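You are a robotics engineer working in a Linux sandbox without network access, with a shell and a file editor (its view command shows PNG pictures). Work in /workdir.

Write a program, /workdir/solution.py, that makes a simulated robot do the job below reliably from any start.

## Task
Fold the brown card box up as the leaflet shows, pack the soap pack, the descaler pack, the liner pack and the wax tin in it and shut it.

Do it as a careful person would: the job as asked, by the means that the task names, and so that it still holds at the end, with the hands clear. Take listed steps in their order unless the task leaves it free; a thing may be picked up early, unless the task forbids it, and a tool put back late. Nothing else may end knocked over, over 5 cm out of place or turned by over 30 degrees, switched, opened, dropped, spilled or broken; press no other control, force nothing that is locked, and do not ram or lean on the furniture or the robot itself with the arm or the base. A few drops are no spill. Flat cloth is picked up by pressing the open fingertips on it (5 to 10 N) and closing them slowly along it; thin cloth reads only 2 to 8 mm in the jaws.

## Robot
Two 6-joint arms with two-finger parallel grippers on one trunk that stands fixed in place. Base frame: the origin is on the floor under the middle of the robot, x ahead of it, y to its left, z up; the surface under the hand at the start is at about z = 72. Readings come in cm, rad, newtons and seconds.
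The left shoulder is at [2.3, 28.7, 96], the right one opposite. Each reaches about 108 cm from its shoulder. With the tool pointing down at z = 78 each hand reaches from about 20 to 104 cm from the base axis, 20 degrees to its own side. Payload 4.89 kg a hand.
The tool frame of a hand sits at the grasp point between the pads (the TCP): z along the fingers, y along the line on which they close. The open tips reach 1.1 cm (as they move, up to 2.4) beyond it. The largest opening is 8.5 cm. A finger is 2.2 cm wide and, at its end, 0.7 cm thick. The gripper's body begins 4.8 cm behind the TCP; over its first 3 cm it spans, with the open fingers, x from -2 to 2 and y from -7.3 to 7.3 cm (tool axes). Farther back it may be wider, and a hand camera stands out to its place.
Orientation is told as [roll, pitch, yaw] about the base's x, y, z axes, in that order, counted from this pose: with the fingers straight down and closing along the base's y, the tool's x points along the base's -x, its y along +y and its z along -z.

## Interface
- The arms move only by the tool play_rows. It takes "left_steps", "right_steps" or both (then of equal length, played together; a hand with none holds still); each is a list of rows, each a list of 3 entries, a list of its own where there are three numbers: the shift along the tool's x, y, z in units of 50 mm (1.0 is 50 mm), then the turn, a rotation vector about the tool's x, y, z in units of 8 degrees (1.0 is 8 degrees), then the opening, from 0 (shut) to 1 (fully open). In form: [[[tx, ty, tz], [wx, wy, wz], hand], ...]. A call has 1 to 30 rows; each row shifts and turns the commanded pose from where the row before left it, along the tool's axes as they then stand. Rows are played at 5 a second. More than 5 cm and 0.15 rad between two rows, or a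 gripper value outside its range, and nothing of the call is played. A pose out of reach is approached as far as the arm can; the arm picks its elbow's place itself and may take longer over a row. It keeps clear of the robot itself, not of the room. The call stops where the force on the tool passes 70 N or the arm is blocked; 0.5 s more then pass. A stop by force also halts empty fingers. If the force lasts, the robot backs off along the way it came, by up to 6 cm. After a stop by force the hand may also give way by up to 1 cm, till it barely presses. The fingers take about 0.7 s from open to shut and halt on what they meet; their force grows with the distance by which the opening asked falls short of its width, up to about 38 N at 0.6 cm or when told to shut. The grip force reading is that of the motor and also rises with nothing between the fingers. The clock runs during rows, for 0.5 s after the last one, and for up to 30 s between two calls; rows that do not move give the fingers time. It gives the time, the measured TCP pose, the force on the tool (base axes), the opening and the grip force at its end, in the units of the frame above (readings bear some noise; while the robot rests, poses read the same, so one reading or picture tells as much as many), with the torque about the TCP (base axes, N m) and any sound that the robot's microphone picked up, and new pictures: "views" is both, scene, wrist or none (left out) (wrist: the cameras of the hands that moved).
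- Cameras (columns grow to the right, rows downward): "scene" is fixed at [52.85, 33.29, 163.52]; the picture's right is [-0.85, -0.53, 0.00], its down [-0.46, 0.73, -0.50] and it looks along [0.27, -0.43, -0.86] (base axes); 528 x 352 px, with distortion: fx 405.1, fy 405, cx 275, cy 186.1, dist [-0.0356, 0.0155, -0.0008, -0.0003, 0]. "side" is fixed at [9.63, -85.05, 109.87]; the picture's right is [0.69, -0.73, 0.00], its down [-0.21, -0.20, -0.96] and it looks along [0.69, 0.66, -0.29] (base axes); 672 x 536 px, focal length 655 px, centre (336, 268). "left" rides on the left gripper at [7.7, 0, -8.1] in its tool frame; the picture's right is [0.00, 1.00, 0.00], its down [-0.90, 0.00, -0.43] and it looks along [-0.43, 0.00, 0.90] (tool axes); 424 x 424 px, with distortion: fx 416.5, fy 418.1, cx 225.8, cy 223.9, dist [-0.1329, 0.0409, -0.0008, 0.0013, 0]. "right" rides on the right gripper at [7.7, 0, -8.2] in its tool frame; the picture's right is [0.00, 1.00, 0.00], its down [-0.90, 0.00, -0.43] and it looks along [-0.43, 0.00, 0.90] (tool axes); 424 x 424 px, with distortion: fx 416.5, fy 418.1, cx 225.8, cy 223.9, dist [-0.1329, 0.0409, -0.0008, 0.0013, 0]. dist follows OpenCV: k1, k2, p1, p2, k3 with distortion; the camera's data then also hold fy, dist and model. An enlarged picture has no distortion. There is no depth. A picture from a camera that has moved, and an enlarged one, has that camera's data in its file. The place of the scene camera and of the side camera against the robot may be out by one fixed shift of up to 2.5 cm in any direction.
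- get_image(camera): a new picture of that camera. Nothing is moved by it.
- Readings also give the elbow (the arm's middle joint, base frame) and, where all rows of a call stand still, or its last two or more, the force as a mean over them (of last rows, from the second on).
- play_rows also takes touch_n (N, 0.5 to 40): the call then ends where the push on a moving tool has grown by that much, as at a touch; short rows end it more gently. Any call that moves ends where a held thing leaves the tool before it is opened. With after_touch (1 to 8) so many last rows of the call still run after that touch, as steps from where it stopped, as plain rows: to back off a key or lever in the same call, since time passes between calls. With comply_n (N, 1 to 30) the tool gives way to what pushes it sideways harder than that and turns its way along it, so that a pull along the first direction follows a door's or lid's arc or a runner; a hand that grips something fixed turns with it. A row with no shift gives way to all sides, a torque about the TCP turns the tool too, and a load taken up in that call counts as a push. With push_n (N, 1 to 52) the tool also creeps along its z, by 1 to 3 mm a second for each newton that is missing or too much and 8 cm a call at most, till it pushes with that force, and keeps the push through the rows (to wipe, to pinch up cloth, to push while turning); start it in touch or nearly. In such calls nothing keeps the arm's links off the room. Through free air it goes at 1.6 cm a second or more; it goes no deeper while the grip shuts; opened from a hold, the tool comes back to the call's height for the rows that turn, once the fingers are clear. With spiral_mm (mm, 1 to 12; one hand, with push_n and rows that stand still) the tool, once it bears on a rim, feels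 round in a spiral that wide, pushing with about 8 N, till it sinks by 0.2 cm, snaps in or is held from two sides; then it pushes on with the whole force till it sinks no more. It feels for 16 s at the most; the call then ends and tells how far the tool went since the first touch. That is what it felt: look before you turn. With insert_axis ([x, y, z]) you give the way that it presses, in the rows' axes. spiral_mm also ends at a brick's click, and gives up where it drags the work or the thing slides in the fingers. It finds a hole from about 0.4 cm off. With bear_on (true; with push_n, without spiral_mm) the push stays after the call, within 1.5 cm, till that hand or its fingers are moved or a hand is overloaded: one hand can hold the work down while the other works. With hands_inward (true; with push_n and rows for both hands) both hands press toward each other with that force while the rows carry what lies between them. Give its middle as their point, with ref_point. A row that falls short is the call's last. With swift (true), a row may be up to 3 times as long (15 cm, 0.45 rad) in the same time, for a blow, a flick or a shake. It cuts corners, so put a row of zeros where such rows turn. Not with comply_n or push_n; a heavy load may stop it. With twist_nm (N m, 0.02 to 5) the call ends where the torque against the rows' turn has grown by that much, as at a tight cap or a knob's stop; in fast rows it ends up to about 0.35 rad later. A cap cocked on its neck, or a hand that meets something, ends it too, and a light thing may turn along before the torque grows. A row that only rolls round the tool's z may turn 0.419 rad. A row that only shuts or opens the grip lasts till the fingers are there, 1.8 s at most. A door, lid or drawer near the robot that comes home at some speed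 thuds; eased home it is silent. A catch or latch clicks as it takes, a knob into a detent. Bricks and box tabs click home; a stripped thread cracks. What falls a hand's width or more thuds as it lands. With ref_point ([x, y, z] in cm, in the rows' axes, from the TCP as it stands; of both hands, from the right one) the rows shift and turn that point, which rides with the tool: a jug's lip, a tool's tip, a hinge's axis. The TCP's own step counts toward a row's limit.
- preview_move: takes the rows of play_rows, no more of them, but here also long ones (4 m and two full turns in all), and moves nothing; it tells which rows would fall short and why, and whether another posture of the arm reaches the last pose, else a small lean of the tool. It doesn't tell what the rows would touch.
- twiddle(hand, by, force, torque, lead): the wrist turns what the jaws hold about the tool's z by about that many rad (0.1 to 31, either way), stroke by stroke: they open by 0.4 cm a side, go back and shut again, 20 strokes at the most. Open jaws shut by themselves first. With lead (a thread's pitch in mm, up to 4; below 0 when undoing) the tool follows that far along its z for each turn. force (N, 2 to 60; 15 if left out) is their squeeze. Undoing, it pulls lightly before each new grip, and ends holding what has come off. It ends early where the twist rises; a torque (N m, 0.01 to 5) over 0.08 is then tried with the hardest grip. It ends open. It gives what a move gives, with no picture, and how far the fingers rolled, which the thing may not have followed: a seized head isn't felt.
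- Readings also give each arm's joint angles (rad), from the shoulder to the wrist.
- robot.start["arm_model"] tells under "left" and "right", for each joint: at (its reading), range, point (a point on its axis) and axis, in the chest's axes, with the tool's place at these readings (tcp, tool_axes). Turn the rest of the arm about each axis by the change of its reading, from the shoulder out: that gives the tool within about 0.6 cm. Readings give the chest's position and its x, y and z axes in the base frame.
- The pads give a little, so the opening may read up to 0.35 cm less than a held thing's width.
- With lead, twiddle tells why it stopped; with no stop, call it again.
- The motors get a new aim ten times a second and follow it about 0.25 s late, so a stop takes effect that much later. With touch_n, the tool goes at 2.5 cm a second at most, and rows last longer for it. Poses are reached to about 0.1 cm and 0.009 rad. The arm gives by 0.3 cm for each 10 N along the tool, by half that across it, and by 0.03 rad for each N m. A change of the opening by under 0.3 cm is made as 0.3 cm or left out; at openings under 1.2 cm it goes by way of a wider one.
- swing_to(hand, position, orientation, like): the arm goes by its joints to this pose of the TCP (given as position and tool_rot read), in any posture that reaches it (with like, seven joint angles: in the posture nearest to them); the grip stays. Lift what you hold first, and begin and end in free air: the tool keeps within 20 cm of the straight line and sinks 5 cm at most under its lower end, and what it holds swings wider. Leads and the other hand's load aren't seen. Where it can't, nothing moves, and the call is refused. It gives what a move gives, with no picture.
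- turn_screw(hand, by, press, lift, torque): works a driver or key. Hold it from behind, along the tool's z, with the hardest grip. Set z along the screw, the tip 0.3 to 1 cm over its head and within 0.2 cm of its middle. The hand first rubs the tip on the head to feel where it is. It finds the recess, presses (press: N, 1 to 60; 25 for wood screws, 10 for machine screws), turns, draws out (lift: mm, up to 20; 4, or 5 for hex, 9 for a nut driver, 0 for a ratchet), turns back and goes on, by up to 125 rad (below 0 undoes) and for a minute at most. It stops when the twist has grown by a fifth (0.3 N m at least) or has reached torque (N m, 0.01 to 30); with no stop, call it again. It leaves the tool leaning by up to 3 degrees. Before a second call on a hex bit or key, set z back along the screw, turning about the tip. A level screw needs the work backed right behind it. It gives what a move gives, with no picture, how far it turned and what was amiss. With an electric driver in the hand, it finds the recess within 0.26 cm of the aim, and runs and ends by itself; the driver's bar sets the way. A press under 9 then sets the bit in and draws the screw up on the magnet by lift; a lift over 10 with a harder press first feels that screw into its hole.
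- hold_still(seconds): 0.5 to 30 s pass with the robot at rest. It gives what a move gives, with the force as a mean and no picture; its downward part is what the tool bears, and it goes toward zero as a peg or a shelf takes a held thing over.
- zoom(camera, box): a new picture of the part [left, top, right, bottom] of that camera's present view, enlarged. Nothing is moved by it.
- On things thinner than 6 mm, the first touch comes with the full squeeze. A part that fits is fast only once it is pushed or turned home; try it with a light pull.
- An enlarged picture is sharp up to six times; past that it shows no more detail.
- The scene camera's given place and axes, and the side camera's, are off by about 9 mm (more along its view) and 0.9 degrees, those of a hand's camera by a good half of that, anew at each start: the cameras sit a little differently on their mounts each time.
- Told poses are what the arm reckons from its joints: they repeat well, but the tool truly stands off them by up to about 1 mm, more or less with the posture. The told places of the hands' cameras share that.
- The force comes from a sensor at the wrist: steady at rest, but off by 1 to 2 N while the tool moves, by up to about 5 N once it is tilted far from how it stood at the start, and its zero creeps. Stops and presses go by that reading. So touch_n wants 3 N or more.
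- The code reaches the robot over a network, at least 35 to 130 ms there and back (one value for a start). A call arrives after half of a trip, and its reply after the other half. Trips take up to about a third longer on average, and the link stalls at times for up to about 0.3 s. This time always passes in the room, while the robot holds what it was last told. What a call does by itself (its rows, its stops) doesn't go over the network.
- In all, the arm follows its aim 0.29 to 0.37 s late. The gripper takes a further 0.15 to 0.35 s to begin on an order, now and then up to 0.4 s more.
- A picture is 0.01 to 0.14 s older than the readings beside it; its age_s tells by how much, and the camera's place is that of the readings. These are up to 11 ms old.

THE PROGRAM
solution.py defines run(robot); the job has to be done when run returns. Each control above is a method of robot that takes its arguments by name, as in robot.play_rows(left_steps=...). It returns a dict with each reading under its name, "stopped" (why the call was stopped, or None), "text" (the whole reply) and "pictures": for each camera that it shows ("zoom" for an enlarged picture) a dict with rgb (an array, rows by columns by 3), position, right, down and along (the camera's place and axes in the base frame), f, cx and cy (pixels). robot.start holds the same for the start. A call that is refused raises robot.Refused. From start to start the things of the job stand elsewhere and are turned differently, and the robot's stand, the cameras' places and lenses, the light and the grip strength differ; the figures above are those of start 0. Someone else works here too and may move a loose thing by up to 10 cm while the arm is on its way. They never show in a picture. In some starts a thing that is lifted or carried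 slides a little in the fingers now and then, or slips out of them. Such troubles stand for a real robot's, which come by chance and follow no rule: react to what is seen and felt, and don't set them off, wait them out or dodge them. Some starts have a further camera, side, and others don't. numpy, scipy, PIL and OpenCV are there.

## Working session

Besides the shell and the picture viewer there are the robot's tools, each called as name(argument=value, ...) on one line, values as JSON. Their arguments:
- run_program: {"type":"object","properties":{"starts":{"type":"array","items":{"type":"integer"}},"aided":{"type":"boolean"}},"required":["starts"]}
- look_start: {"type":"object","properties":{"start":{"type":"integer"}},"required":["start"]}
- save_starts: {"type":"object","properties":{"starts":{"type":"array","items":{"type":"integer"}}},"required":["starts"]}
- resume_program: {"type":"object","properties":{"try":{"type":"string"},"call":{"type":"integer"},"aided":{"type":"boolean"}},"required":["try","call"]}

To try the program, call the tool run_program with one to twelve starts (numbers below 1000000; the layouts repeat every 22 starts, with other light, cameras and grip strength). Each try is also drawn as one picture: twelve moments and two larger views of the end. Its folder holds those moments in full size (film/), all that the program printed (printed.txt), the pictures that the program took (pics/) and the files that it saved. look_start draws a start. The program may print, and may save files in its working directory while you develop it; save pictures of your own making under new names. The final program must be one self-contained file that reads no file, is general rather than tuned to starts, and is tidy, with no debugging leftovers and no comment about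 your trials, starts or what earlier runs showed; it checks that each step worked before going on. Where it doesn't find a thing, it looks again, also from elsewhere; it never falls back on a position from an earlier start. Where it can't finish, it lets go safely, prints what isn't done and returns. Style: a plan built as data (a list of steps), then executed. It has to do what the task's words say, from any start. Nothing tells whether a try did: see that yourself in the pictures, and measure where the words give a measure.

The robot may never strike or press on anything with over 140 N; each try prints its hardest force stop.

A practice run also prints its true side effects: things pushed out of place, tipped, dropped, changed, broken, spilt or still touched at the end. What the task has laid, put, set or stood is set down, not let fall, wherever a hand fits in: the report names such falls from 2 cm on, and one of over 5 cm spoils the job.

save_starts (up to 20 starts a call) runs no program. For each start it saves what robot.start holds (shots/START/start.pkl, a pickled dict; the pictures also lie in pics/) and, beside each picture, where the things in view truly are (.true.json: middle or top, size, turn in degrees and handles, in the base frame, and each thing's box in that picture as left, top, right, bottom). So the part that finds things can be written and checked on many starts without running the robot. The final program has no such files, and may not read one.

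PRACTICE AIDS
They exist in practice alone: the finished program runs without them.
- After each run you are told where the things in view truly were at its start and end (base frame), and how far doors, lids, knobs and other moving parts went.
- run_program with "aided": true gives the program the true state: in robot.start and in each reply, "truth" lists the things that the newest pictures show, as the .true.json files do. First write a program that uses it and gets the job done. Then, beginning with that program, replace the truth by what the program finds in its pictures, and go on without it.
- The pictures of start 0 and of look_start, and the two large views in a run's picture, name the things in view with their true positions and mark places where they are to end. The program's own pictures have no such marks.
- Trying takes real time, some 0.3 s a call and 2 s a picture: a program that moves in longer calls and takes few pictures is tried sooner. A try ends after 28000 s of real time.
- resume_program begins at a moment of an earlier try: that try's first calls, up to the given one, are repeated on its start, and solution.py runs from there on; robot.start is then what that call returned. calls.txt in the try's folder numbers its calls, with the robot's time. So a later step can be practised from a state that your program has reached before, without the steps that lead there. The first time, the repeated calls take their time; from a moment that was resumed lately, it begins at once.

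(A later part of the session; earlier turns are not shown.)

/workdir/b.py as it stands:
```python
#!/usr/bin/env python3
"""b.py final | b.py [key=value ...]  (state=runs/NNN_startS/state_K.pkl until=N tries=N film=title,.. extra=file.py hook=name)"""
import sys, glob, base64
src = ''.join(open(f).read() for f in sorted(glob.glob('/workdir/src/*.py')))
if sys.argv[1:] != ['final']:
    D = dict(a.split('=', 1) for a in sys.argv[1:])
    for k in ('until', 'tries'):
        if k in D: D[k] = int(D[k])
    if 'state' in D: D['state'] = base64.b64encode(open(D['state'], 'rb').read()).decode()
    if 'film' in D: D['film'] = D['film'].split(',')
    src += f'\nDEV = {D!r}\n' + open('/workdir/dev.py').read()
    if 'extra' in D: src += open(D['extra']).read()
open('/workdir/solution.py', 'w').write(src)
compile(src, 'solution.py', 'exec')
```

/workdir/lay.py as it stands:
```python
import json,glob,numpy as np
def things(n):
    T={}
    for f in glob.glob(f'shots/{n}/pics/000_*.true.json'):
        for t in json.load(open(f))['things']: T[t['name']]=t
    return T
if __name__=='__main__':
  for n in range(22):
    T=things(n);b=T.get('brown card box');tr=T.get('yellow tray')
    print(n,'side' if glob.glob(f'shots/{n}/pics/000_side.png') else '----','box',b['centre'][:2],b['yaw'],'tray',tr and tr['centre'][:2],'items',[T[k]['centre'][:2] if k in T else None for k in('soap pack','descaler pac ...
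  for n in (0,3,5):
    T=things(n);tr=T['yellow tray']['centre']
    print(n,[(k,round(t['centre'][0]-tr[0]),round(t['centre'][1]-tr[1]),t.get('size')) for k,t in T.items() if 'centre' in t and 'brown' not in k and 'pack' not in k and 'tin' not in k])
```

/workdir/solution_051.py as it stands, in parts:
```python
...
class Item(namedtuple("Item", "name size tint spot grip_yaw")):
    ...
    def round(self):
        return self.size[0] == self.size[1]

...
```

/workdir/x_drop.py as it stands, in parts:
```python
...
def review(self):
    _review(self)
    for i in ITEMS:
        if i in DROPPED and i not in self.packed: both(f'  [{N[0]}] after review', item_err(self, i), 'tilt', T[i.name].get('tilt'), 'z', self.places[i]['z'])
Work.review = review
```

```bash
cd /workdir; export OMP_NUM_THREADS=1; (python3 dry.py 0 5 14 17 > v/d0.txt 2>&1 &); python3 dry.py 7 13 16 21 2>&1 | cut -c1-260; sleep 5; cut -c1-260 v/d0.txt
python3 - <<'E'
s=open('/workdir/x_drop.py').read()
s=s.replace("""'z', self.places[i]['z'])""","""'est', round(self.places[i]['tilt']), 'z', round(self.places[i]['z'], 1))""")
s+='''
_print = print
def report(w, tag=''): pass
def print(*a, **k):
    if k or not (str(a[0]).startswith('[') or str(a[0]).startswith('  home')): _print(*a, **k)
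'''
open('/workdir/x_drop.py','w').write(s)
E
./b.py tries=4 extra=x_drop.py
```

```text
7 xe=55 [70.7 -8. ] t=929 del0 [L4 hi0 z1.6 0s] war32 [L19 hi0 z1.6 0s] war0 [L34 hi16 z6.0 1s] del0 [L33 hi13 z5.8 1s] sol0 [L31 hi13 z5.8 1s] lil42 [L17 hi0 z1.6 0s] lil0 [L26 hi13 z6.0 1s] cpu=9 []
13 xe=50 [ 65.7 -12. ] t=909 lil0 [L6 hi0 z1.6 0s] wal32 [L24 hi0 z2.7 1s] wal0 [L53 hi18 z5.8 1s] del0 [L29 hi13 z6.0 1s] sol0 [L44 hi16 z6.0 1s] lil0 [L24 hi13 z6.0 1s] cpu=10 []
16 xe=45 [ 60.7 -14. ] t=905 sol0 [L18 hi0 z1.6 0s] war20 [L10 hi0 z1.6 0s] war0 [L31 hi17 z6.0 1s] del0 [L40 hi13 z6.0 1s] sol0 [L29 hi13 z5.8 1s] lil0 [L36 hi12 z6.0 1s] cpu=10 []
21 xe=40 [55.7 -8. ] t=912 del0 [L16 hi0 z1.6 0s] sol0 [L19 hi0 z1.6 0s] war0 [L40 hi9 z5.8 1s] der0 [L28 hi12 z6.0 1s] sor0 [L31 hi13 z5.8 1s] lir0 [L29 hi12 z6.0 1s] cpu=11 ['room=-0.4 put/set_aside/clear_way ball16 at [67. 26. 99.] r5.5 rod [73. 25.]', 'roo
0 xe=40 [55.7 -8. ] t=907 lil0 [L6 hi0 z1.6 0s] wal0 [L48 hi16 z6.0 1s] del0 [L33 hi12 z6.0 1s] sor20 [L22 hi0 z1.6 0s] sor0 [L34 hi13 z6.0 1s] lil0 [L25 hi13 z5.8 1s] cpu=11 ['ap=0.4 raise_side']
5 xe=40 [55.7 -6. ] t=880 wal0 [L4 hi0 z1.6 0s] wal0 [L34 hi16 z5.8 1s] del0 [L56 hi13 z5.8 2s] sol0 [L38 hi13 z5.8 1s] lil0 [L47 hi11 z6.0 1s] cpu=11 []
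14 xe=25 [55.7 -8. ] t=954 wal0 [L33 hi0 z1.6 0s] del0 [L2 hi0 z1.6 0s] sor0 [L8 hi0 z1.6 0s] lil0 [L34 hi0 z1.6 0s] wal0 [L25 hi13 z6.0 1s] der0 [L18 hi12 z6.0 1s] sor0 [L31 hi13 z5.8 1s] lil0 [L26 hi12 z6.0 1s] cpu=11 ['room=-1.3 hold/raise_side ball16 at [5
17 xe=50 [ 65.7 -12. ] t=932 wal0 [L13 hi0 z1.6 0s] der0 [L45 hi0 z1.6 0s] wal0 [L35 hi18 z5.8 1s] der0 [L48 hi11 z6.0 1s] sol32 [L13 hi0 z1.6 0s] sor0 [L27 hi12 z6.0 1s] lir0 [L25 hi12 z6.0 1s] cpu=11 ['room=-0.5 put/set_aside/clear_way ball16 at [77. 23. 99.
```

run_program(starts=[44,46,49,52,54,56,60,65,69,73,77,83], aided=true)

```text
start 44: the program ran to its end; ended at 880 s after 364 calls; force stops 0; side effects: rb tabs was dropped, not set down; descaler pack was let fall 5 cm into its place; picture: runs/052_start44/film.png
truly, at the start (base frame, cm): brown card box middle [74.9, -30.8, 72.1], turned -167.0 degrees; soap pack middle [94.6, -8.9, 73.0], turned -178.0 degrees; brown card box inside top [75.0, -31.0, 72.3], turned -167.0 degrees; descaler pack middle [78.9, 8.4, 72.9], turned -95.0 degrees; liner pack middle [63.4, 17.0, 73.0], turned 164.0 degrees; wax tin middle [91.1, 12.2, 72.9], turned -28.0 degrees; brown card box right side middle [64.1, -33.3, 72.1], turned to 0.0 degrees (shut 90.0, open 0.0); brown card box right back ear middle [66.5, -43.8, 72.1], turned to 0.0 degrees (shut 90.0, open 0.0); lift rod middle [73.4, 34.7, 82.8], turned -90.0 degrees; brown card box back wall middle [77.4, -41.4, 72.1], turned to -0.0 degrees (shut 90.0, open 0.0); brown card box right front ear middle [61.6, -22.6, 72.1], turned to -0.0 degrees (shut 90.0, open 0.0); brown card box right lid wing middle [69.9, -54.1, 72.1], turned to 0.0 degrees (shut 90.0, open 0.0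); yellow tray middle [54.6, 37.0, 73.4], turned -90.0 degrees; brown card box front wall middle [72.5, -20.2, 72.1], turned to -0.0 degrees (shut 90.0, open 0.0); brown card box lid middle [79.7, -51.5, 72.1], turned to 0.0 degrees (shut 90.0, open 0.0); rod stand middle [73.3, 34.5, 75.0], turned -90.0 degrees
truly, at the end (base frame, cm): brown card box middle [60.0, -22.8, 72.1], turned -179.0 degrees; soap pack middle [94.6, -8.9, 73.0], turned -178.0 degrees; brown card box inside top [60.0, -22.9, 72.3], turned -179.0 degrees; descaler pack middle [64.8, -25.7, 73.2], turned -179.0 degrees; liner pack middle [63.4, 17.0, 73.0], turned 164.0 degrees; wax tin middle [56.9, -26.9, 73.3], turned -63.0 degrees; brown card box left side middle [68.7, -22.6, 74.6], turned to 88.6 degrees (shut 90.0, open 0.0); brown card box left back ear middle [66.1, -30.6, 74.7], turned to 92.9 degrees (shut 90.0, open 0.0); brown card box wall top middle [59.9, -14.7, 77.1], turned to 78.9 degrees (shut 90.0, open 0.0); brown card box left front ear middle [65.7, -14.6, 74.7], turned to 89.8 degrees (shut 90.0, open 0.0); brown card box inner wall middle [59.9, -15.0, 74.8], turned to 100.1 degrees (shut 90.0, open 0.0); brown card box front wall middle [59.9, -14.3, 74.6], turned to 89.5 degrees (shut 90.0, open 0.0); brown card box back wall middle [60.2, -33.6, 72.2], turned to 0.1 degrees (shut 90.0, open 0.0); brown card box right back ear middle [54.2, -30.8, 74.7], turned to 92.2 degrees (shut 90.0, open 0.0); brown card box right side middle [51.3, -22.9, 74.6], turned to 88.6 degrees (shut 90.0, open 0.0); brown card box right front ear middle [54.1, -14.8, 74.7], turned to 89.8 degrees (shut 90.0, open 0.0)
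truly, parts that move: brown card box right side turns from 90 (shut) to 0 (open) degrees: 0 at the start, 0 to 159 on the way, 88.6 at the end; brown card box right back ear turns from 90 (shut) to 0 (open) degrees: 0 at the start, -71.7 to 172 on the way, 92.2 at the end; brown card box back wall turns from 90 (shut) to 0 (open) degrees: -0 at the start, -0.1 to 0.1 on the way, 0.1 at the end; brown card box right front ear turns from 90 (shut) to 0 (open) degrees: -0 at the start, -71.8 to 143.8 on the way, 89.8 at the end; brown card box right lid wing turns from 90 (shut) to 0 (open) degrees: 0 at the start, 0 to 172 on the way, 100.2 at the end; brown card box front wall turns from 90 (shut) to 0 (open) degrees: -0 at the start, -0.1 to 92.1 on the way, 89.5 at the end; brown card box lid turns from 90 (shut) to 0 (open) degrees: 0 at the start, -0.2 to 0.1 on the way, -0.2 at the end; brown card box left side turns from 90 (shut) to 0 (open) degrees: 0 at the start, 0 to 158.7 on the way, 88.6 at the end
  [215] take wax  err=[ 0. -0.  0.] at [-31.8 -34.5   1. ] left tilt 0 w 5.4
pack the wax tin: stopped in row 9 (left hand): the held thing left the tool; the commanded pose is now the measured one
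  [236] take wax  err=[ 0.  -0.1  0. ] at [-24.  -23.5   0.9] right tilt 0 w 5.4
  [243] DROP wax  D=0.6 from [-7.6 -0.2  6. ] gap 5.08
pack the wax tin: test drop
  [259] after review wax  err=[0.5 0.1 0. ] at [-6.9  0.   2.9] tilt 80 est 85 z 0.5
  [263] take wax  err=[0.5 0.  0. ] at [-6.9 -0.1  2.9] right tilt 0 w 5.4
  [269] located wax  err=[0.  0.1 0. ] at [-20.    7.5   1. ]
  [273] take wax  err=[-0.1 -0.   0. ] at [-20.    7.5   1. ] right tilt 0 w 5.4
  [288] take desc err=[0.  0.  0.5] at [-19.4 -31.    1. ] right tilt 0 w 4.2
pack the descaler pack: stopped in row 15 (right hand): the held thing left the tool; the commanded pose is now the measured one
  [309] take desc err=[ 0.  -0.1  0.1] at [-16.6  -1.7   1. ] right tilt 0 w 4.2
  [314] located desc err=[0.  0.  0.5] at [-23.1  -1.6   0.9]
  [318] take desc err=[-0.  -0.1  0.5] at [-23.1  -1.7   1. ] right tilt 0 w 4.2
  [325] DROP desc D=3.5 from [-4.7  3.1  6. ] gap 3.93
pack the descaler pack: test drop
  [341] after review desc err=[-0.1  0.   1.6] at [-4.8  2.9  1.2] tilt 0 est 27 z 0.3
pack the descaler pack: the fingers met something beside the descaler pack
  [360] after review desc err=[-0.1  0.   0.3] at [-4.9  2.9  1.2] tilt 0 est 25 z 0.3
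pack the descaler pack: the fingers met something beside the descaler pack
GAVE UP
end 364 calls 2816 s sim 879.6

start 46: the program ran to its end; ended at 773 s after 315 calls; force stops 0; side effects: descaler pack was let fall 4 cm into its place; picture: runs/052_start46/film.png
truly, at the start (base frame, cm): brown card box middle [75.0, -24.9, 72.1], turned 8.0 degrees; soap pack middle [97.0, 12.1, 73.0], turned 79.0 degrees; brown card box inside top [74.9, -24.7, 72.3], turned 8.0 degrees; descaler pack middle [80.9, 14.4, 72.9], turned 138.0 degrees; liner pack middle [97.4, -10.2, 73.0], turned -82.0 degrees; wax tin middle [91.6, 2.2, 72.9], turned -103.0 degrees; lift rod middle [83.4, 34.7, 82.8], turned -90.0 degrees; yellow tray middle [64.6, 37.0, 73.4], turned -90.0 degrees; brown card box lid flap middle [70.8, 5.9, 72.1], turned to 0.0 degrees (shut 90.0, open 0.0); rod stand middle [83.3, 34.5, 75.0], turned -90.0 degrees; brown card box left front ear middle [65.4, -37.3, 72.1], turned to -0.0 degrees (shut 90.0, open 0.0); brown card box left side middle [63.9, -26.4, 72.1], turned to 0.0 degrees (shut 90.0, open 0.0); brown card box left lid wing middle [62.1, -4.9, 72.1], turned to 0.0 degrees (shut 90.0, open 0.0); brown card box lid middle [72.1, -3.9, 72.1], turned to 0.0 degrees (shut 90.0, open 0.0); brown card box front wall middle [76.4, -35.7, 72.1], turned to -0.0 degrees (shut 90.0, open 0.0); brown card box wall top middle [76.8, -38.5, 72.1], turned to -0.0 degrees (shut 90.0, open 0.0)
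truly, at the end (base frame, cm): brown card box middle [66.6, -14.0, 72.1], turned -178.0 degrees; soap pack middle [97.0, 12.1, 73.0], turned 79.0 degrees; brown card box inside top [66.6, -14.2, 72.3], turned -178.0 degrees; descaler pack middle [69.6, -8.4, 74.4], turned 170.0 degrees; liner pack middle [97.4, -10.2, 73.0], turned -82.0 degrees; wax tin middle [63.5, -17.8, 73.2], turned -36.0 degrees
truly, parts that move: brown card box lid flap turns from 90 (shut) to 0 (open) degrees: 0 at the start, 0 to 95.2 on the way, 47.6 at the end; brown card box left front ear turns from 90 (shut) to 0 (open) degrees: -0 at the start, -70.1 to 140.7 on the way, 89.8 at the end; brown card box left side turns from 90 (shut) to 0 (open) degrees: 0 at the start, 0 to 158.6 on the way, 88.6 at the end; brown card box left lid wing turns from 90 (shut) to 0 (open) degrees: 0 at the start, 0 to 172 on the way, 100.5 at the end; brown card box lid turns from 90 (shut) to 0 (open) degrees: 0 at the start, -0.5 to 0.1 on the way, -0.4 at the end; brown card box front wall turns from 90 (shut) to 0 (open) degrees: -0 at the start, -0.1 to 91.2 on the way, 89.5 at the end; brown card box wall top turns from 90 (shut) to 0 (open) degrees: -0 at the start, -0 to 80.6 on the way, 79 at the end; brown card box back wall turns from 90 (shut) to 0 (open) degrees: -0 at the start, -0.7 to 0.3 on the way, 0.3 at the end
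  [22] take wax  err=[ 0.1 -0.1  0. ] at [19.9 24.7  1. ] right tilt 20 w 5.4
  [27] located wax  err=[0.1 0.2 0. ] at [-12.7  41.8   0.9]
  [216] take wax  err=[0.2 0.1 0. ] at [  8.9 -29.4   1. ] right tilt 0 w 5.4
  [223] DROP wax  D=3.5 from [ 1.5 -4.8  6. ] gap 5.12
pack the wax tin: test drop
  [239] after review wax  err=[ 0.1 -0.2  0. ] at [ 1.5 -4.7  1.2] tilt 0 est 0 z 0.0
  [243] located wax  err=[ 0.1 -0.3  0. ] at [ 1.5 -4.7  1.2]
  [247] take wax  err=[-0.  -0.3  0. ] at [ 1.4 -4.7  1.2] left tilt 0 w 5.4
  [262] take desc err=[ 0.1 -0.   0.2] at [-15.  -28.1   1. ] left tilt 0 w 4.2
  [269] DROP desc D=1.5 from [-3.3 -6.8  5.9] gap 3.92
pack the descaler pack: test drop
  [285] after review desc err=[-0.   0.  -0.2] at [-3.2 -5.6  2.4] tilt 90 est 84 z 0.9
  [285] take desc err=[-0.   0.  -0.2] at [-3.2 -5.6  2.4] False
  [285] take desc err=[-0.   0.  -0.2] at [-3.2 -5.6  2.4] False
  [285] take desc err=[-0.   0.  -0.2] at [-3.2 -5.6  2.4] False
pack the descaler pack: no hand reaches the descaler pack
  [300] after review desc err=[ 0.   0.1 -0.1] at [-3.2 -5.6  2.4] tilt 90 est 86 z 0.8
  [300] take desc err=[ 0.   0.1 -0.1] at [-3.2 -5.6  2.4] False
  [300] take desc err=[ 0.   0.1 -0.1] at [-3.2 -5.6  2.4] False
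  [300] take desc err=[ 0.   0.1 -0.1] at [-3.2 -5.6  2.4] False
pack the descaler pack: no hand reaches the descaler pack
  [315] after review desc err=[-0.   0.  -0.3] at [-3.2 -5.6  2.4] tilt 90 est 87 z 0.8
  [315] take desc err=[-0.   0.  -0.3] at [-3.2 -5.6  2.4] False
  [315] take desc err=[-0.   0.  -0.3] at [-3.2 -5.6  2.4] False
  [315] take desc err=[-0.   0.  -0.3] at [-3.2 -5.6  2.4] False
pack the descaler pack: no hand reaches the descaler pack
GAVE UP
end 315 calls 2683 s sim 772.4

start 49: the program ran to its end; ended at 850 s after 346 calls; force stops 0; side effects: rb tabs was dropped, not set down; descaler pack was let fall 6 cm into its place; picture: runs/052_start49/film.png
truly, at the start (base frame, cm): brown card box middle [74.7, -9.5, 72.1], turned 164.0 degrees; soap pack middle [77.5, 20.5, 73.0], turned -8.0 degrees; brown card box inside top [74.7, -9.6, 72.3], turned 164.0 degrees; descaler pack middle [76.7, 40.3, 72.9], turned 112.0 degrees; liner pack middle [92.8, 26.4, 73.0], turned -61.0 degrees; wax tin middle [63.1, 17.7, 72.9], turned -90.0 degrees; lift rod middle [73.5, 54.7, 82.8], turned -90.0 degrees; brown card box right side middle [64.0, -6.5, 72.1], turned to 0.0 degrees (shut 90.0, open 0.0); brown card box right back ear middle [61.1, -16.9, 72.1], turned to 0.0 degrees (shut 90.0, open 0.0); brown card box right front ear middle [67.0, 4.1, 72.1], turned to -0.0 degrees (shut 90.0, open 0.0); brown card box back wall middle [71.8, -20.0, 72.1], turned to -0.0 degrees (shut 90.0, open 0.0); rod stand middle [73.3, 54.5, 75.0], turned -90.0 degrees; yellow tray middle [54.6, 57.0, 73.4], turned -90.0 degrees; brown card box front wall middle [77.7, 1.0, 72.1], turned to -0.0 degrees (shut 90.0, open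 0.0); brown card box right lid wing middle [59.2, -27.5, 72.1], turned to 0.0 degrees (shut 90.0, open 0.0); brown card box wall top middle [78.4, 3.7, 72.1], turned to -0.0 degrees (shut 90.0, open 0.0)
truly, at the end (base frame, cm): brown card box middle [57.1, -8.0, 72.1], turned -179.0 degrees; soap pack middle [56.3, -2.3, 75.7], turned 91.0 degrees; brown card box inside top [57.1, -8.2, 72.3], turned -179.0 degrees; descaler pack middle [61.7, -3.4, 73.2], turned 166.0 degrees; liner pack middle [92.8, 26.4, 73.0], turned -61.0 degrees; wax tin middle [54.0, -12.1, 73.3], turned 91.0 degrees; brown card box wall top middle [57.0, 0.1, 77.1], turned to 82.2 degrees (shut 90.0, open 0.0); brown card box inner wall middle [57.0, -0.3, 74.7], turned to 96.9 degrees (shut 90.0, open 0.0); brown card box front wall middle [57.0, 0.4, 74.6], turned to 89.5 degrees (shut 90.0, open 0.0); brown card box left front ear middle [62.8, 0.1, 74.7], turned to 89.6 degrees (shut 90.0, open 0.0); brown card box right front ear middle [51.2, 0.0, 74.7], turned to 89.6 degrees (shut 90.0, open 0.0); brown card box left side middle [65.8, -8.0, 74.6], turned to 88.8 degrees (shut 90.0, open 0.0); brown card box right side middle [48.4, -8.1, 74.6], turned to 88.8 degrees (shut 90.0, open 0.0); brown card box left back ear middle [63.1, -15.9, 74.7], turned to 92.9 degrees (shut 90.0, open 0.0); brown card box right back ear middle [51.2, -16.1, 74.7], turned to 92.3 degrees (shut 90.0, open 0.0); brown card box back wall middle [57.2, -18.9, 72.1], turned to 0.0 degrees (shut 90.0, open 0.0)
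truly, parts that move: brown card box right side turns from 90 (shut) to 0 (open) degrees: 0 at the start, 0 to 159.8 on the way, 88.8 at the end; brown card box right back ear turns from 90 (shut) to 0 (open) degrees: 0 at the start, -74.5 to 172 on the way, 92.3 at the end; brown card box right front ear turns from 90 (shut) to 0 (open) degrees: -0 at the start, -74.5 to 142.2 on the way, 89.6 at the end; brown card box back wall turns from 90 (shut) to 0 (open) degrees: -0 at the start, -0.5 to -0 on the way, 0 at the end; brown card box front wall turns from 90 (shut) to 0 (open) degrees: -0 at the start, -0.1 to 90.6 on the way, 89.5 at the end; brown card box right lid wing turns from 90 (shut) to 0 (open) degrees: 0 at the start, 0 to 172 on the way, 100.4 at the end; brown card box wall top turns from 90 (shut) to 0 (open) degrees: -0 at the start, -0 to 83.4 on the way, 82.2 at the end; brown card box inner wall turns from 90 (shut) to 0 (open) degrees: 0 at the start, 0 to 149.8 on the way, 96.9 at the end
  [205] take wax  err=[0.3 0.  0. ] at [ -6.6 -25.9   0.9] left tilt 0 w 5.4
  [212] DROP wax  D=-1.0 from [-1.4 -9.4  6. ] gap 5.12
pack the wax tin: test drop
  [228] after review wax  err=[ 0.1 -0.1  0. ] at [ -1.1 -14.7   0.9] tilt 180 est 0 z 0.0
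  [232] take wax  err=[ 0.  -0.1  0. ] at [ -1.3 -14.8   1. ] left tilt 0 w 5.4
  [237] located wax  err=[ 0.2 -0.1  0. ] at [-10.4 -25.2   1. ]
  [241] take wax  err=[ 0.1 -0.1  0. ] at [-10.4 -25.3   1. ] left tilt 0 w 5.4
  [256] take desc err=[ 0.2 -0.2 -0.2] at [-20.6 -48.4   1. ] left tilt 0 w 4.2
  [263] DROP desc D=3.5 from [-4.1 -4.9  6. ] gap 3.92
pack the descaler pack: test drop
  [279] after review desc err=[ 0.1 -0.2  0.6] at [-4.1 -4.9  1.2] tilt 0 est 0 z 0.0
  [279] take desc err=[ 0.1 -0.2  0.6] at [-4.1 -4.9  1.2] False
  [283] take soap err=[ 0.2 -0.  -0.3] at [-21.1 -28.5   1. ] left tilt 0 w 4.5
  [290] DROP soap D=0.6 from [ 1.6 -7.7  5.8] gap 4.2
pack the soap pack: test drop
  [306] after review soap err=[  0.4   0.2 -15.1] at [ 1.3 -6.1  3.7] tilt 90 est 83 z 0.4
  [306] take soap err=[  0.4   0.2 -15.1] at [ 1.3 -6.1  3.7] False
  [306] take soap err=[  0.4   0.2 -15.1] at [ 1.3 -6.1  3.7] False
  [306] take soap err=[  0.4   0.2 -15.1] at [ 1.3 -6.1  3.7] False
pack the soap pack: no hand reaches the soap pack
  [321] after review soap err=[ 1.4 -0.4 77.8] at [ 1.3 -6.1  3.7] tilt 90 est 90 z 2.4
pack the soap pack: the fingers have missed the soap pack
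  [341] after review soap err=[ 1.4 -0.1 78.8] at [ 1.  -6.1  3.7] tilt 90 est 95 z 2.5
pack the soap pack: the fingers have missed the soap pack
GAVE UP
end 346 calls 2683 s sim 849.8

start 52: the program ran to its end; ended at 784 s after 325 calls; force stops 0; side effects: descaler pack was let fall 4 cm into its place; picture: runs/052_start52/film.png
truly, at the start (base frame, cm): brown card box middle [75.0, -21.6, 72.1], turned -171.0 degrees; soap pack middle [87.3, 7.9, 73.0], turned -122.0 degrees; brown card box inside top [75.1, -21.8, 72.3], turned -171.0 degrees; descaler pack middle [77.4, 29.6, 72.9], turned 102.0 degrees; liner pack middle [87.9, 18.8, 73.0], turned -6.0 degrees; wax tin middle [98.9, 3.3, 72.9], turned 4.0 degrees; brown card box right side middle [64.1, -23.4, 72.1], turned to 0.0 degrees (shut 90.0, open 0.0); brown card box right front ear middle [62.4, -12.5, 72.1], turned to -0.0 degrees (shut 90.0, open 0.0); brown card box right back ear middle [65.8, -34.1, 72.1], turned to 0.0 degrees (shut 90.0, open 0.0); brown card box front wall middle [73.4, -10.9, 72.1], turned to -0.0 degrees (shut 90.0, open 0.0); brown card box wall top middle [72.9, -8.1, 72.1], turned to -0.0 degrees (shut 90.0, open 0.0); brown card box inner wall middle [72.5, -5.4, 72.1], turned to 0.0 degrees (shut 90.0, open 0.0); brown card box back wall middle [76.7, -32.4, 72.1], turned to 0.0 degrees (shut 90.0, open 0.0); lift rod middle [83.5, 44.7, 82.8], turned -90.0 degrees; brown card box right lid wing middle [68.4, -44.5, 72.1], turned to 0.0 degrees (shut 90.0, open 0.0); brown card box left front ear middle [84.3, -9.1, 72.1], turned to -0.0 degrees (shut 90.0, open 0.0)
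truly, at the end (base frame, cm): brown card box middle [67.0, -16.4, 72.1], turned -179.0 degrees; soap pack middle [87.3, 7.9, 73.0], turned -122.0 degrees; brown card box inside top [67.0, -16.6, 72.3], turned -179.0 degrees; descaler pack middle [70.6, -10.2, 74.4], turned 7.0 degrees; liner pack middle [87.9, 18.8, 73.0], turned -6.0 degrees; wax tin middle [64.0, -20.6, 73.2], turned 32.0 degrees
truly, parts that move: brown card box right side turns from 90 (shut) to 0 (open) degrees: 0 at the start, 0 to 159.4 on the way, 88.6 at the end; brown card box right front ear turns from 90 (shut) to 0 (open) degrees: -0 at the start, -72.3 to 142.1 on the way, 89.8 at the end; brown card box right back ear turns from 90 (shut) to 0 (open) degrees: 0 at the start, -72.3 to 172 on the way, 92.1 at the end; brown card box front wall turns from 90 (shut) to 0 (open) degrees: -0 at the start, -0.1 to 91.3 on the way, 89.5 at the end; brown card box wall top turns from 90 (shut) to 0 (open) degrees: -0 at the start, -0.1 to 80.6 on the way, 79.3 at the end; brown card box inner wall turns from 90 (shut) to 0 (open) degrees: 0 at the start, 0 to 149.4 on the way, 99.7 at the end; brown card box back wall turns from 90 (shut) to 0 (open) degrees: 0 at the start, -0.6 to 0.2 on the way, 0.2 at the end; brown card box right lid wing turns from 90 (shut) to 0 (open) degrees: 0 at the start, 0 to 172 on the way, 100.2 at the end
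  [210] take wax  err=[ 0.2 -0.1  0. ] at [-32.1 -19.4   1. ] left tilt 32 w 5.4
  [215] located wax  err=[ 0.1 -0.   0. ] at [-12.2 -27.1   0.9]
  [219] take wax  err=[0.1 0.1 0. ] at [-12.2 -27.    0.9] left tilt 0 w 5.4
  [226] DROP wax  D=2.5 from [-0.5 -5.9  5.8] gap 5.12
pack the wax tin: test drop
  [242] after review wax  err=[0.1 0.2 0. ] at [-0.4 -5.6  2.9] tilt 61 est 72 z 0.0
  [246] take wax  err=[0.1 0.2 0. ] at [-0.4 -5.6  2.9] left tilt 0 w 5.4
  [252] located wax  err=[ 0.2 -0.   0. ] at [ -9.2 -24.9   0.9]
  [256] take wax  err=[ 0.1 -0.   0. ] at [ -9.2 -24.9   0.9] left tilt 0 w 5.4
  [272] take desc err=[-0.   0.1  0.6] at [-11.2 -45.9   1. ] left tilt 0 w 4.2
  [279] DROP desc D=0.6 from [-2.5 -7.7  5.9] gap 3.92
pack the descaler pack: test drop
  [295] after review desc err=[ 0.1 -0.1 -1.6] at [-3.7 -6.2  2.4] tilt 90 est 83 z 0.7
  [295] take desc err=[ 0.1 -0.1 -1.6] at [-3.7 -6.2  2.4] False
  [295] take desc err=[ 0.1 -0.1 -1.6] at [-3.7 -6.2  2.4] False
  [295] take desc err=[ 0.1 -0.1 -1.6] at [-3.7 -6.2  2.4] False
pack the descaler pack: no hand reaches the descaler pack
  [310] after review desc err=[ 0.  -0.  -0.9] at [-3.7 -6.1  2.4] tilt 90 est 86 z 0.9
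  [310] take desc err=[ 0.  -0.  -0.9] at [-3.7 -6.1  2.4] False
  [310] take desc err=[ 0.  -0.  -0.9] at [-3.7 -6.1  2.4] False
  [310] take desc err=[ 0.  -0.  -0.9] at [-3.7 -6.1  2.4] False
pack the descaler pack: no hand reaches the descaler pack
  [325] after review desc err=[ 0.1 -0.2 -2.6] at [-3.7 -6.2  2.4] tilt 90 est 80 z 0.7
  [325] take desc err=[ 0.1 -0.2 -2.6] at [-3.7 -6.2  2.4] False
  [325] take desc err=[ 0.1 -0.2 -2.6] at [-3.7 -6.2  2.4] False
  [325] take desc err=[ 0.1 -0.2 -2.6] at [-3.7 -6.2  2.4] False
pack the descaler pack: no hand reaches the descaler pack
GAVE UP
end 325 calls 2645 s sim 783.5

start 54: the program ran to its end; ended at 1098 s after 441 calls; force stops 0; side effects: none; picture: runs/052_start54/film.png
truly, at the start (base frame, cm): brown card box middle [76.2, -20.7, 72.1], turned 130.0 degrees; soap pack middle [62.1, 7.1, 73.0], turned -92.0 degrees; brown card box inside top [76.1, -20.8, 72.3], turned 130.0 degrees; descaler pack middle [63.9, 17.3, 72.9], turned -98.0 degrees; liner pack middle [81.8, 21.0, 73.0], turned -71.0 degrees; wax tin middle [70.6, 4.8, 72.9], turned -34.0 degrees; brown card box right lid wing middle [53.3, -26.9, 72.1], turned to 0.0 degrees (shut 90.0, open 0.0); brown card box right back ear middle [60.8, -19.2, 72.1], turned to 0.0 degrees (shut 90.0, open 0.0); brown card box lid middle [60.0, -34.4, 72.1], turned to 0.0 degrees (shut 90.0, open 0.0); brown card box back wall middle [67.9, -27.7, 72.1], turned to -0.0 degrees (shut 90.0, open 0.0); brown card box right side middle [69.1, -12.2, 72.1], turned to 0.0 degrees (shut 90.0, open 0.0); brown card box lid flap middle [52.5, -40.8, 72.1], turned to 0.0 degrees (shut 90.0, open 0.0); lift rod middle [73.5, 44.7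, 82.8], turned -90.0 degrees; brown card box left lid wing middle [66.3, -42.3, 72.1], turned to 0.0 degrees (shut 90.0, open 0.0); brown card box left back ear middle [75.1, -36.2, 72.1], turned to 0.0 degrees (shut 90.0, open 0.0); brown card box right front ear middle [77.5, -5.2, 72.1], turned to -0.0 degrees (shut 90.0, open 0.0)
truly, at the end (base frame, cm): brown card box middle [58.6, -18.2, 72.1], turned -177.0 degrees; soap pack middle [55.5, -15.5, 73.3], turned 93.0 degrees; brown card box inside top [58.6, -18.3, 72.3], turned -177.0 degrees; descaler pack middle [62.0, -21.6, 73.2], turned -177.0 degrees; liner pack middle [62.0, -15.3, 73.3], turned 93.0 degrees; wax tin middle [55.8, -22.1, 73.2], turned -75.0 degrees; lift rod middle [73.5, 44.7, 82.8], turned -90.0 degrees; yellow tray middle [54.6, 47.0, 73.4], turned -90.0 degrees
truly, parts that move: brown card box right lid wing turns from 90 (shut) to 0 (open) degrees: 0 at the start, 0 to 172 on the way, 99.8 at the end; brown card box right back ear turns from 90 (shut) to 0 (open) degrees: 0 at the start, -73 to 172 on the way, 89.6 at the end; brown card box lid turns from 90 (shut) to 0 (open) degrees: 0 at the start, -1 to 94.3 on the way, 94.3 at the end; brown card box back wall turns from 90 (shut) to 0 (open) degrees: -0 at the start, -0.2 to 90.6 on the way, 87.6 at the end; brown card box right side turns from 90 (shut) to 0 (open) degrees: 0 at the start, 0 to 159.7 on the way, 89.5 at the end; brown card box lid flap turns from 90 (shut) to 0 (open) degrees: 0 at the start, 0 to 102.8 on the way, 85.3 at the end; brown card box left lid wing turns from 90 (shut) to 0 (open) degrees: 0 at the start, 0 to 172 on the way, 100.2 at the end; brown card box left back ear turns from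 90 (shut) to 0 (open) degrees: 0 at the start, -72.2 to 172 on the way, 89.6 at the end
  [22] take soap err=[ 0.  -0.3 -0.3] at [30.5 -7.1  1. ] left tilt 0 w 4.5
  [27] located soap err=[ 0.2 -0.1 -0.3] at [40.  -5.3  1. ]
  [220] take wax  err=[ 0.2 -0.1  0. ] at [-13.  -22.5   0.9] left tilt 0 w 5.4
  [227] DROP wax  D=3.5 from [-0.8 -4.9  5.8] gap 5.12
pack the wax tin: test drop
  [243] after review wax  err=[ 0.1 -0.4  0. ] at [-0.9 -5.1  1.2] tilt 0 est 0 z 0.0
  [247] located wax  err=[ 0.2 -0.6  0. ] at [-0.9 -5.1  1.2]
  [251] take wax  err=[-0.  -0.5  0. ] at [-1.1 -4.9  1.2] left tilt 0 w 5.4
  [266] take desc err=[ 0.1  0.1 -0.6] at [ -6.8 -35.5   1. ] right tilt 0 w 4.2
  [273] DROP desc D=1.5 from [-0.1 -6.8  5.9] gap 3.92
pack the descaler pack: test drop
  [289] after review desc err=[ 0.5 -0.2  0.4] at [-1.3 -2.5  1.2] tilt 180 est 0 z 0.0
  [293] take desc err=[ 0.1 -0.   0.1] at [-1.3 -2.5  1.2] left tilt 0 w 4.2
  [308] take soap err=[ 0.1 -0.1 -0.4] at [  2.7 -31.6   1. ] left tilt 0 w 4.5
  [315] DROP soap D=-1.0 from [ 3.  -9.3  5.9] gap 4.24
pack the soap pack: test drop
  [331] after review soap err=[-3.4  6.2 23.1] at [ 2.9 -9.5  6.9] tilt 0 est 0 z 0.0
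  [335] take soap err=[ 0.1 -0.2 -0. ] at [  6.3 -15.8   1. ] left tilt 0 w 4.5
  [340] located soap err=[ 0.  -0.2  0.6] at [ 10.5 -26.1   1. ]
  [344] take soap err=[ 0.1 -0.1 -0.7] at [ 10.6 -25.9   1. ] left tilt 0 w 4.5
  [359] take line err=[ 0.  -0.2  0. ] at [-24.8 -38.4   1. ] left tilt 0 w 4.4
  [366] DROP line D=0.6 from [-7.7 -4.3  6. ] gap 4.35
pack the liner pack: test drop
  [383] after review line err=[ 0.  -0.1  1.7] at [-7.9 -4.5  6.1] tilt 1 est 35 z 4.0
  [387] take line err=[ 0.  -0.   0.7] at [-7.9 -4.4  6. ] left tilt 0 w 7.0
  [392] located line err=[ 0.1 -0.1 -0.3] at [-21.  -10.6   1. ]
  [396] take line err=[0.1 0.1 0.4] at [-21.1 -10.5   1. ] left tilt 0 w 4.4
end 441 calls 3507 s sim 1098.4

start 56: the program ran to its end; ended at 1129 s after 485 calls; force stops 0; side effects: rb liners was dropped, not set down; liner pack was let fall 12 cm into its place; picture: runs/052_start56/film.png
truly, at the start (base frame, cm): brown card box middle [81.8, -18.3, 72.1], turned 143.0 degrees; soap pack middle [67.6, 9.3, 73.0], turned -8.0 degrees; brown card box inside top [81.7, -18.5, 72.3], turned 143.0 degrees; descaler pack middle [81.1, 24.7, 72.9], turned 95.0 degrees; liner pack middle [69.8, 17.8, 73.0], turned -69.0 degrees; wax tin middle [58.6, 14.5, 72.9], turned 26.0 degrees; brown card box right back ear middle [66.4, -20.4, 72.1], turned to 0.0 degrees (shut 90.0, open 0.0); brown card box right lid wing middle [60.8, -29.6, 72.1], turned to 0.0 degrees (shut 90.0, open 0.0); lift rod middle [73.5, 49.7, 82.8], turned -90.0 degrees; brown card box right side middle [72.9, -11.7, 72.1], turned to 0.0 degrees (shut 90.0, open 0.0); brown card box back wall middle [75.3, -27.1, 72.1], turned to -0.0 degrees (shut 90.0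, open 0.0); yellow tray middle [54.6, 52.0, 73.4], turned -90.0 degrees; brown card box lid middle [69.1, -35.3, 72.1], turned to 0.0 degrees (shut 90.0, open 0.0); rod stand middle [73.3, 49.5, 75.0], turned -90.0 degrees; brown card box right front ear middle [79.4, -2.9, 72.1], turned to -0.0 degrees (shut 90.0, open 0.0); brown card box lid flap middle [63.2, -43.3, 72.1], turned to 0.0 degrees (shut 90.0, open 0.0)
truly, at the end (base frame, cm): brown card box middle [57.2, -11.7, 72.1], turned -180.0 degrees; soap pack middle [54.2, -10.0, 73.3], turned 90.0 degrees; brown card box inside top [57.2, -11.9, 72.3], turned -180.0 degrees; descaler pack middle [60.7, -16.6, 73.2], turned 175.0 degrees; liner pack middle [61.3, -12.6, 74.5], turned -95.0 degrees; wax tin middle [54.3, -18.7, 73.2], turned -41.0 degrees; brown card box left front ear middle [62.9, -3.6, 74.7], turned to 89.6 degrees (shut 90.0, open 0.0); brown card box left side middle [65.9, -11.7, 74.6], turned to 88.6 degrees (shut 90.0, open 0.0); brown card box wall top middle [57.1, -3.6, 77.1], turned to 75.0 degrees (shut 90.0, open 0.0); brown card box inner wall middle [57.1, -4.0, 74.8], turned to 103.9 degrees (shut 90.0, open 0.0); brown card box front wall middle [57.1, -3.3, 74.6], turned to 89.6 degrees (shut 90.0, open 0.0); brown card box left back ear middle [63.1, -19.6, 74.7], turned to 92.3 degrees (shut 90.0, open 0.0); brown card box right front ear middle [51.4, -3.6, 74.6], turned to 89.6 degrees (shut 90.0, open 0.0); brown card box back wall middle [57.2, -22.6, 72.1], turned to 0.0 degrees (shut 90.0, open 0.0); brown card box right side middle [48.5, -11.7, 74.6], turned to 89.5 degrees (shut 90.0, open 0.0); brown card box right back ear middle [51.1, -20.6, 74.6], turned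 to 71.7 degrees (shut 90.0, open 0.0)
truly, parts that move: brown card box right back ear turns from 90 (shut) to 0 (open) degrees: 0 at the start, -72.6 to 172 on the way, 71.7 at the end; brown card box right lid wing turns from 90 (shut) to 0 (open) degrees: 0 at the start, 0 to 172 on the way, 100.1 at the end; brown card box right side turns from 90 (shut) to 0 (open) degrees: 0 at the start, 0 to 159.3 on the way, 89.5 at the end; brown card box back wall turns from 90 (shut) to 0 (open) degrees: -0 at the start, -1.8 to 3.5 on the way, 0 at the end; brown card box lid turns from 90 (shut) to 0 (open) degrees: 0 at the start, -0.1 to 0.2 on the way, -0 at the end; brown card box right front ear turns from 90 (shut) to 0 (open) degrees: -0 at the start, -72.7 to 143.4 on the way, 89.6 at the end; brown card box lid flap turns from 90 (shut) to 0 (open) degrees: 0 at the start, 0 to 93.9 on the way, 46.8 at the end; brown card box front wall turns from 90 (shut) to 0 (open) degrees: -0 at the start, -0.1 to 91.3 on the way, 89.6 at the end
  [22] take wax  err=[0. 0. 0.] at [ 38.1 -12.4   0.9] left tilt 0 w 5.4
  [27] located wax  err=[-0.  -0.1  0. ] at [ 40.5 -16.4   0.9]
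  [31] take soap err=[-0.1 -0.   0.6] at [ 27.9 -13.7   1. ] left tilt 0 w 4.5
  [36] located soap err=[ 0. -0. -0.] at [47.3 -8.7  1. ]
  [224] take wax  err=[ 0.1 -0.1  0. ] at [ -1.3 -31.1   0.9] left tilt 0 w 5.4
pack the wax tin: stopped in row 6 (left hand): the held thing left the tool; the commanded pose is now the measured one
  [246] after review wax  err=[0.1 0.1 0. ] at [  0.4 -13.5   0.9] tilt 0 est 0 z 0.0
  [250] take wax  err=[-0.  -0.1  0. ] at [  0.4 -13.5   1. ] left tilt 0 w 5.4
  [255] located wax  err=[ 0.  -0.1  0. ] at [-17.  -18.8   0.9]
  [259] take wax  err=[ 0. -0.  0.] at [-17.  -18.7   1. ] left tilt 0 w 5.4
  [274] take desc err=[-0.  -0.  -0.2] at [-23.4 -36.4   1. ] left tilt 0 w 4.2
  [281] DROP desc D=2.5 from [-5.9  2.2  6. ] gap 3.89
pack the descaler pack: test drop
  [297] after review desc err=[ 0.1 -0.2 -0.9] at [-5.   1.6  1.2] tilt 0 est 0 z 0.0
  [301] located desc err=[-0.1 -0.1  0.4] at [-5.   1.6  1.2]
  [305] take desc err=[-0.1  0.1  0.4] at [-5.   1.8  1.3] left tilt 0 w 4.2
  [320] take soap err=[ 0.   0.  -0.1] at [  8.7 -29.3   1. ] left tilt 0 w 4.5
  [327] DROP soap D=-1.0 from [ 3.8 -9.2  5.9] gap 4.25
pack the soap pack: test drop
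  [343] after review soap err=[  0.5   6.  -23.1] at [ 3.8 -9.3  6.8] tilt 0 est 0 z 0.0
  [347] take soap err=[ 0.1 -0.1 -0.1] at [  3.2 -15.3   1. ] left tilt 0 w 4.5
pack the soap pack: stopped in row 13 (left hand): the held thing left the tool; the commanded pose is now the measured one
  [364] after review soap err=[0.  0.  0.8] at [ 10.8 -25.3   1. ] tilt 180 est 0 z 0.0
  [368] take soap err=[0.  0.1 0.5] at [ 10.9 -25.2   1. ] left tilt 0 w 4.5
  [383] take line err=[ 0.1 -0.1  0.1] at [-12.  -29.8   1. ] left tilt 0 w 4.4
  [390] DROP line D=3.5 from [-3.9 -4.8  6. ] gap 4.07
pack the liner pack: test drop
  [406] after review line err=[0.3 0.6 0.2] at [-4.3 -3.9  1.3] tilt 0 est 0 z 0.0
  [410] take line err=[0.2 0.5 0.3] at [-4.2 -3.3  1.3] left tilt 0 w 7.0
pack the liner pack: the liner pack is not seen
pack the liner pack: the box is not seen
  [469] after review line err=[0.2 0.1 1.2] at [-4.3  0.5  2.5] tilt 21 est 23 z 0.2
pack the liner pack: the fingers have missed the liner pack
GAVE UP
end 485 calls 3324 s sim 1129.1

start 60: the program ran to its end; ended at 1117 s after 443 calls; force stops 0; side effects: rb soap was dropped, not set down; soap pack was let fall 6 cm into its place; liner pack was let fall 4 cm into its place; picture: runs/052_start60/film.png
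truly, at the start (base frame, cm): brown card box middle [73.5, -22.5, 72.1], turned 139.0 degrees; soap pack middle [71.7, 1.4, 73.0], turned -123.0 degrees; brown card box inside top [73.4, -22.6, 72.3], turned 139.0 degrees; descaler pack middle [74.2, 14.6, 72.9], turned -113.0 degrees; liner pack middle [87.2, 7.9, 73.0], turned -8.0 degrees; wax tin middle [97.0, -8.8, 72.9], turned 117.0 degrees; lift rod middle [78.4, 39.7, 82.8], turned -90.0 degrees; rod stand middle [78.3, 39.5, 75.0], turned -90.0 degrees; brown card box right back ear middle [58.0, -23.5, 72.1], turned to 0.0 degrees (shut 90.0, open 0.0); yellow tray middle [59.6, 42.0, 73.4], turned -90.0 degrees; brown card box back wall middle [66.4, -30.7, 72.1], turned to -0.0 degrees (shut 90.0, open 0.0); brown card box right lid wing middle [51.8, -32.2, 72.1], turned to 0.0 degrees (shut 90.0, open 0.0); brown card box lid middle [59.7, -38.6, 72.1], turned to 0.0 degrees (shut 90.0, open 0.0); pedal pad middle [74.8, 49.5, 72.5], turned -90.0 degrees; hinge bracket middle [82.6, 49.6, 74.0], turned -90.0 degrees; brown card box right side middle [65.1, -15.2, 72.1], turned to 0.0 degrees (shut 90.0, open 0.0)
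truly, at the end (base frame, cm): brown card box middle [62.8, -20.5, 72.1], turned 178.0 degrees; soap pack middle [58.7, -16.7, 73.3], turned -93.0 degrees; brown card box inside top [62.8, -20.7, 72.3], turned 178.0 degrees; descaler pack middle [66.0, -24.0, 73.2], turned 178.0 degrees; liner pack middle [67.8, -17.8, 73.3], turned -91.0 degrees; wax tin middle [59.5, -24.7, 73.3], turned 60.0 degrees; yellow tray middle [59.6, 42.0, 73.4], turned -90.0 degrees; lift rod middle [78.4, 39.7, 82.8], turned -90.0 degrees
truly, parts that move: brown card box right back ear turns from 90 (shut) to 0 (open) degrees: 0 at the start, -73 to 172 on the way, 89.5 at the end; brown card box back wall turns from 90 (shut) to 0 (open) degrees: -0 at the start, -0.1 to 90.6 on the way, 87.6 at the end; brown card box right lid wing turns from 90 (shut) to 0 (open) degrees: 0 at the start, 0 to 172 on the way, 99.5 at the end; brown card box lid turns from 90 (shut) to 0 (open) degrees: 0 at the start, -1.1 to 94.7 on the way, 94.7 at the end; brown card box right side turns from 90 (shut) to 0 (open) degrees: 0 at the start, 0 to 159.4 on the way, 91.6 at the end; brown card box right front ear turns from 90 (shut) to 0 (open) degrees: -0 at the start, -73.1 to 143.3 on the way, 89.6 at the end; brown card box front wall turns from 90 (shut) to 0 (open) degrees: -0 at the start, -0.1 to 91 on the way, 89.5 at the end; brown card box wall top turns from 90 (shut) to 0 (open) degrees: -0 at the start, -0 to 80.6 on the way, 79.1 at the end
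  [22] take soap err=[-0.1 -0.1 -0.4] at [ 16.6 -17.1   1. ] left tilt 0 w 4.5
  [27] located soap err=[-0.   0.  -0.3] at [ 35.5 -13.5   1. ]
  [217] take wax  err=[0.  0.1 0. ] at [-35.5 -11.    0.9] right tilt 20 w 5.4
  [222] located wax  err=[0.  0.1 0. ] at [-23.4   1.2   0.9]
  [226] take wax  err=[0. 0. 0.] at [-23.4   1.2   0.9] right tilt 0 w 5.4
  [233] DROP wax  D=0.6 from [-7.7 -0.1  6. ] gap 5.12
pack the wax tin: test drop
  [249] after review wax  err=[0.5 0.1 0. ] at [-6.7  0.3  2.9] tilt 80 est 84 z 0.7
  [253] take wax  err=[0.5 0.  0. ] at [-6.7  0.2  2.9] left tilt 0 w 5.4
  [259] located wax  err=[-0.  -0.1  0. ] at [-19.7 -14.    1. ]
  [263] take wax  err=[-0.1  0.   0. ] at [-19.7 -14.    1. ] right tilt 0 w 5.4
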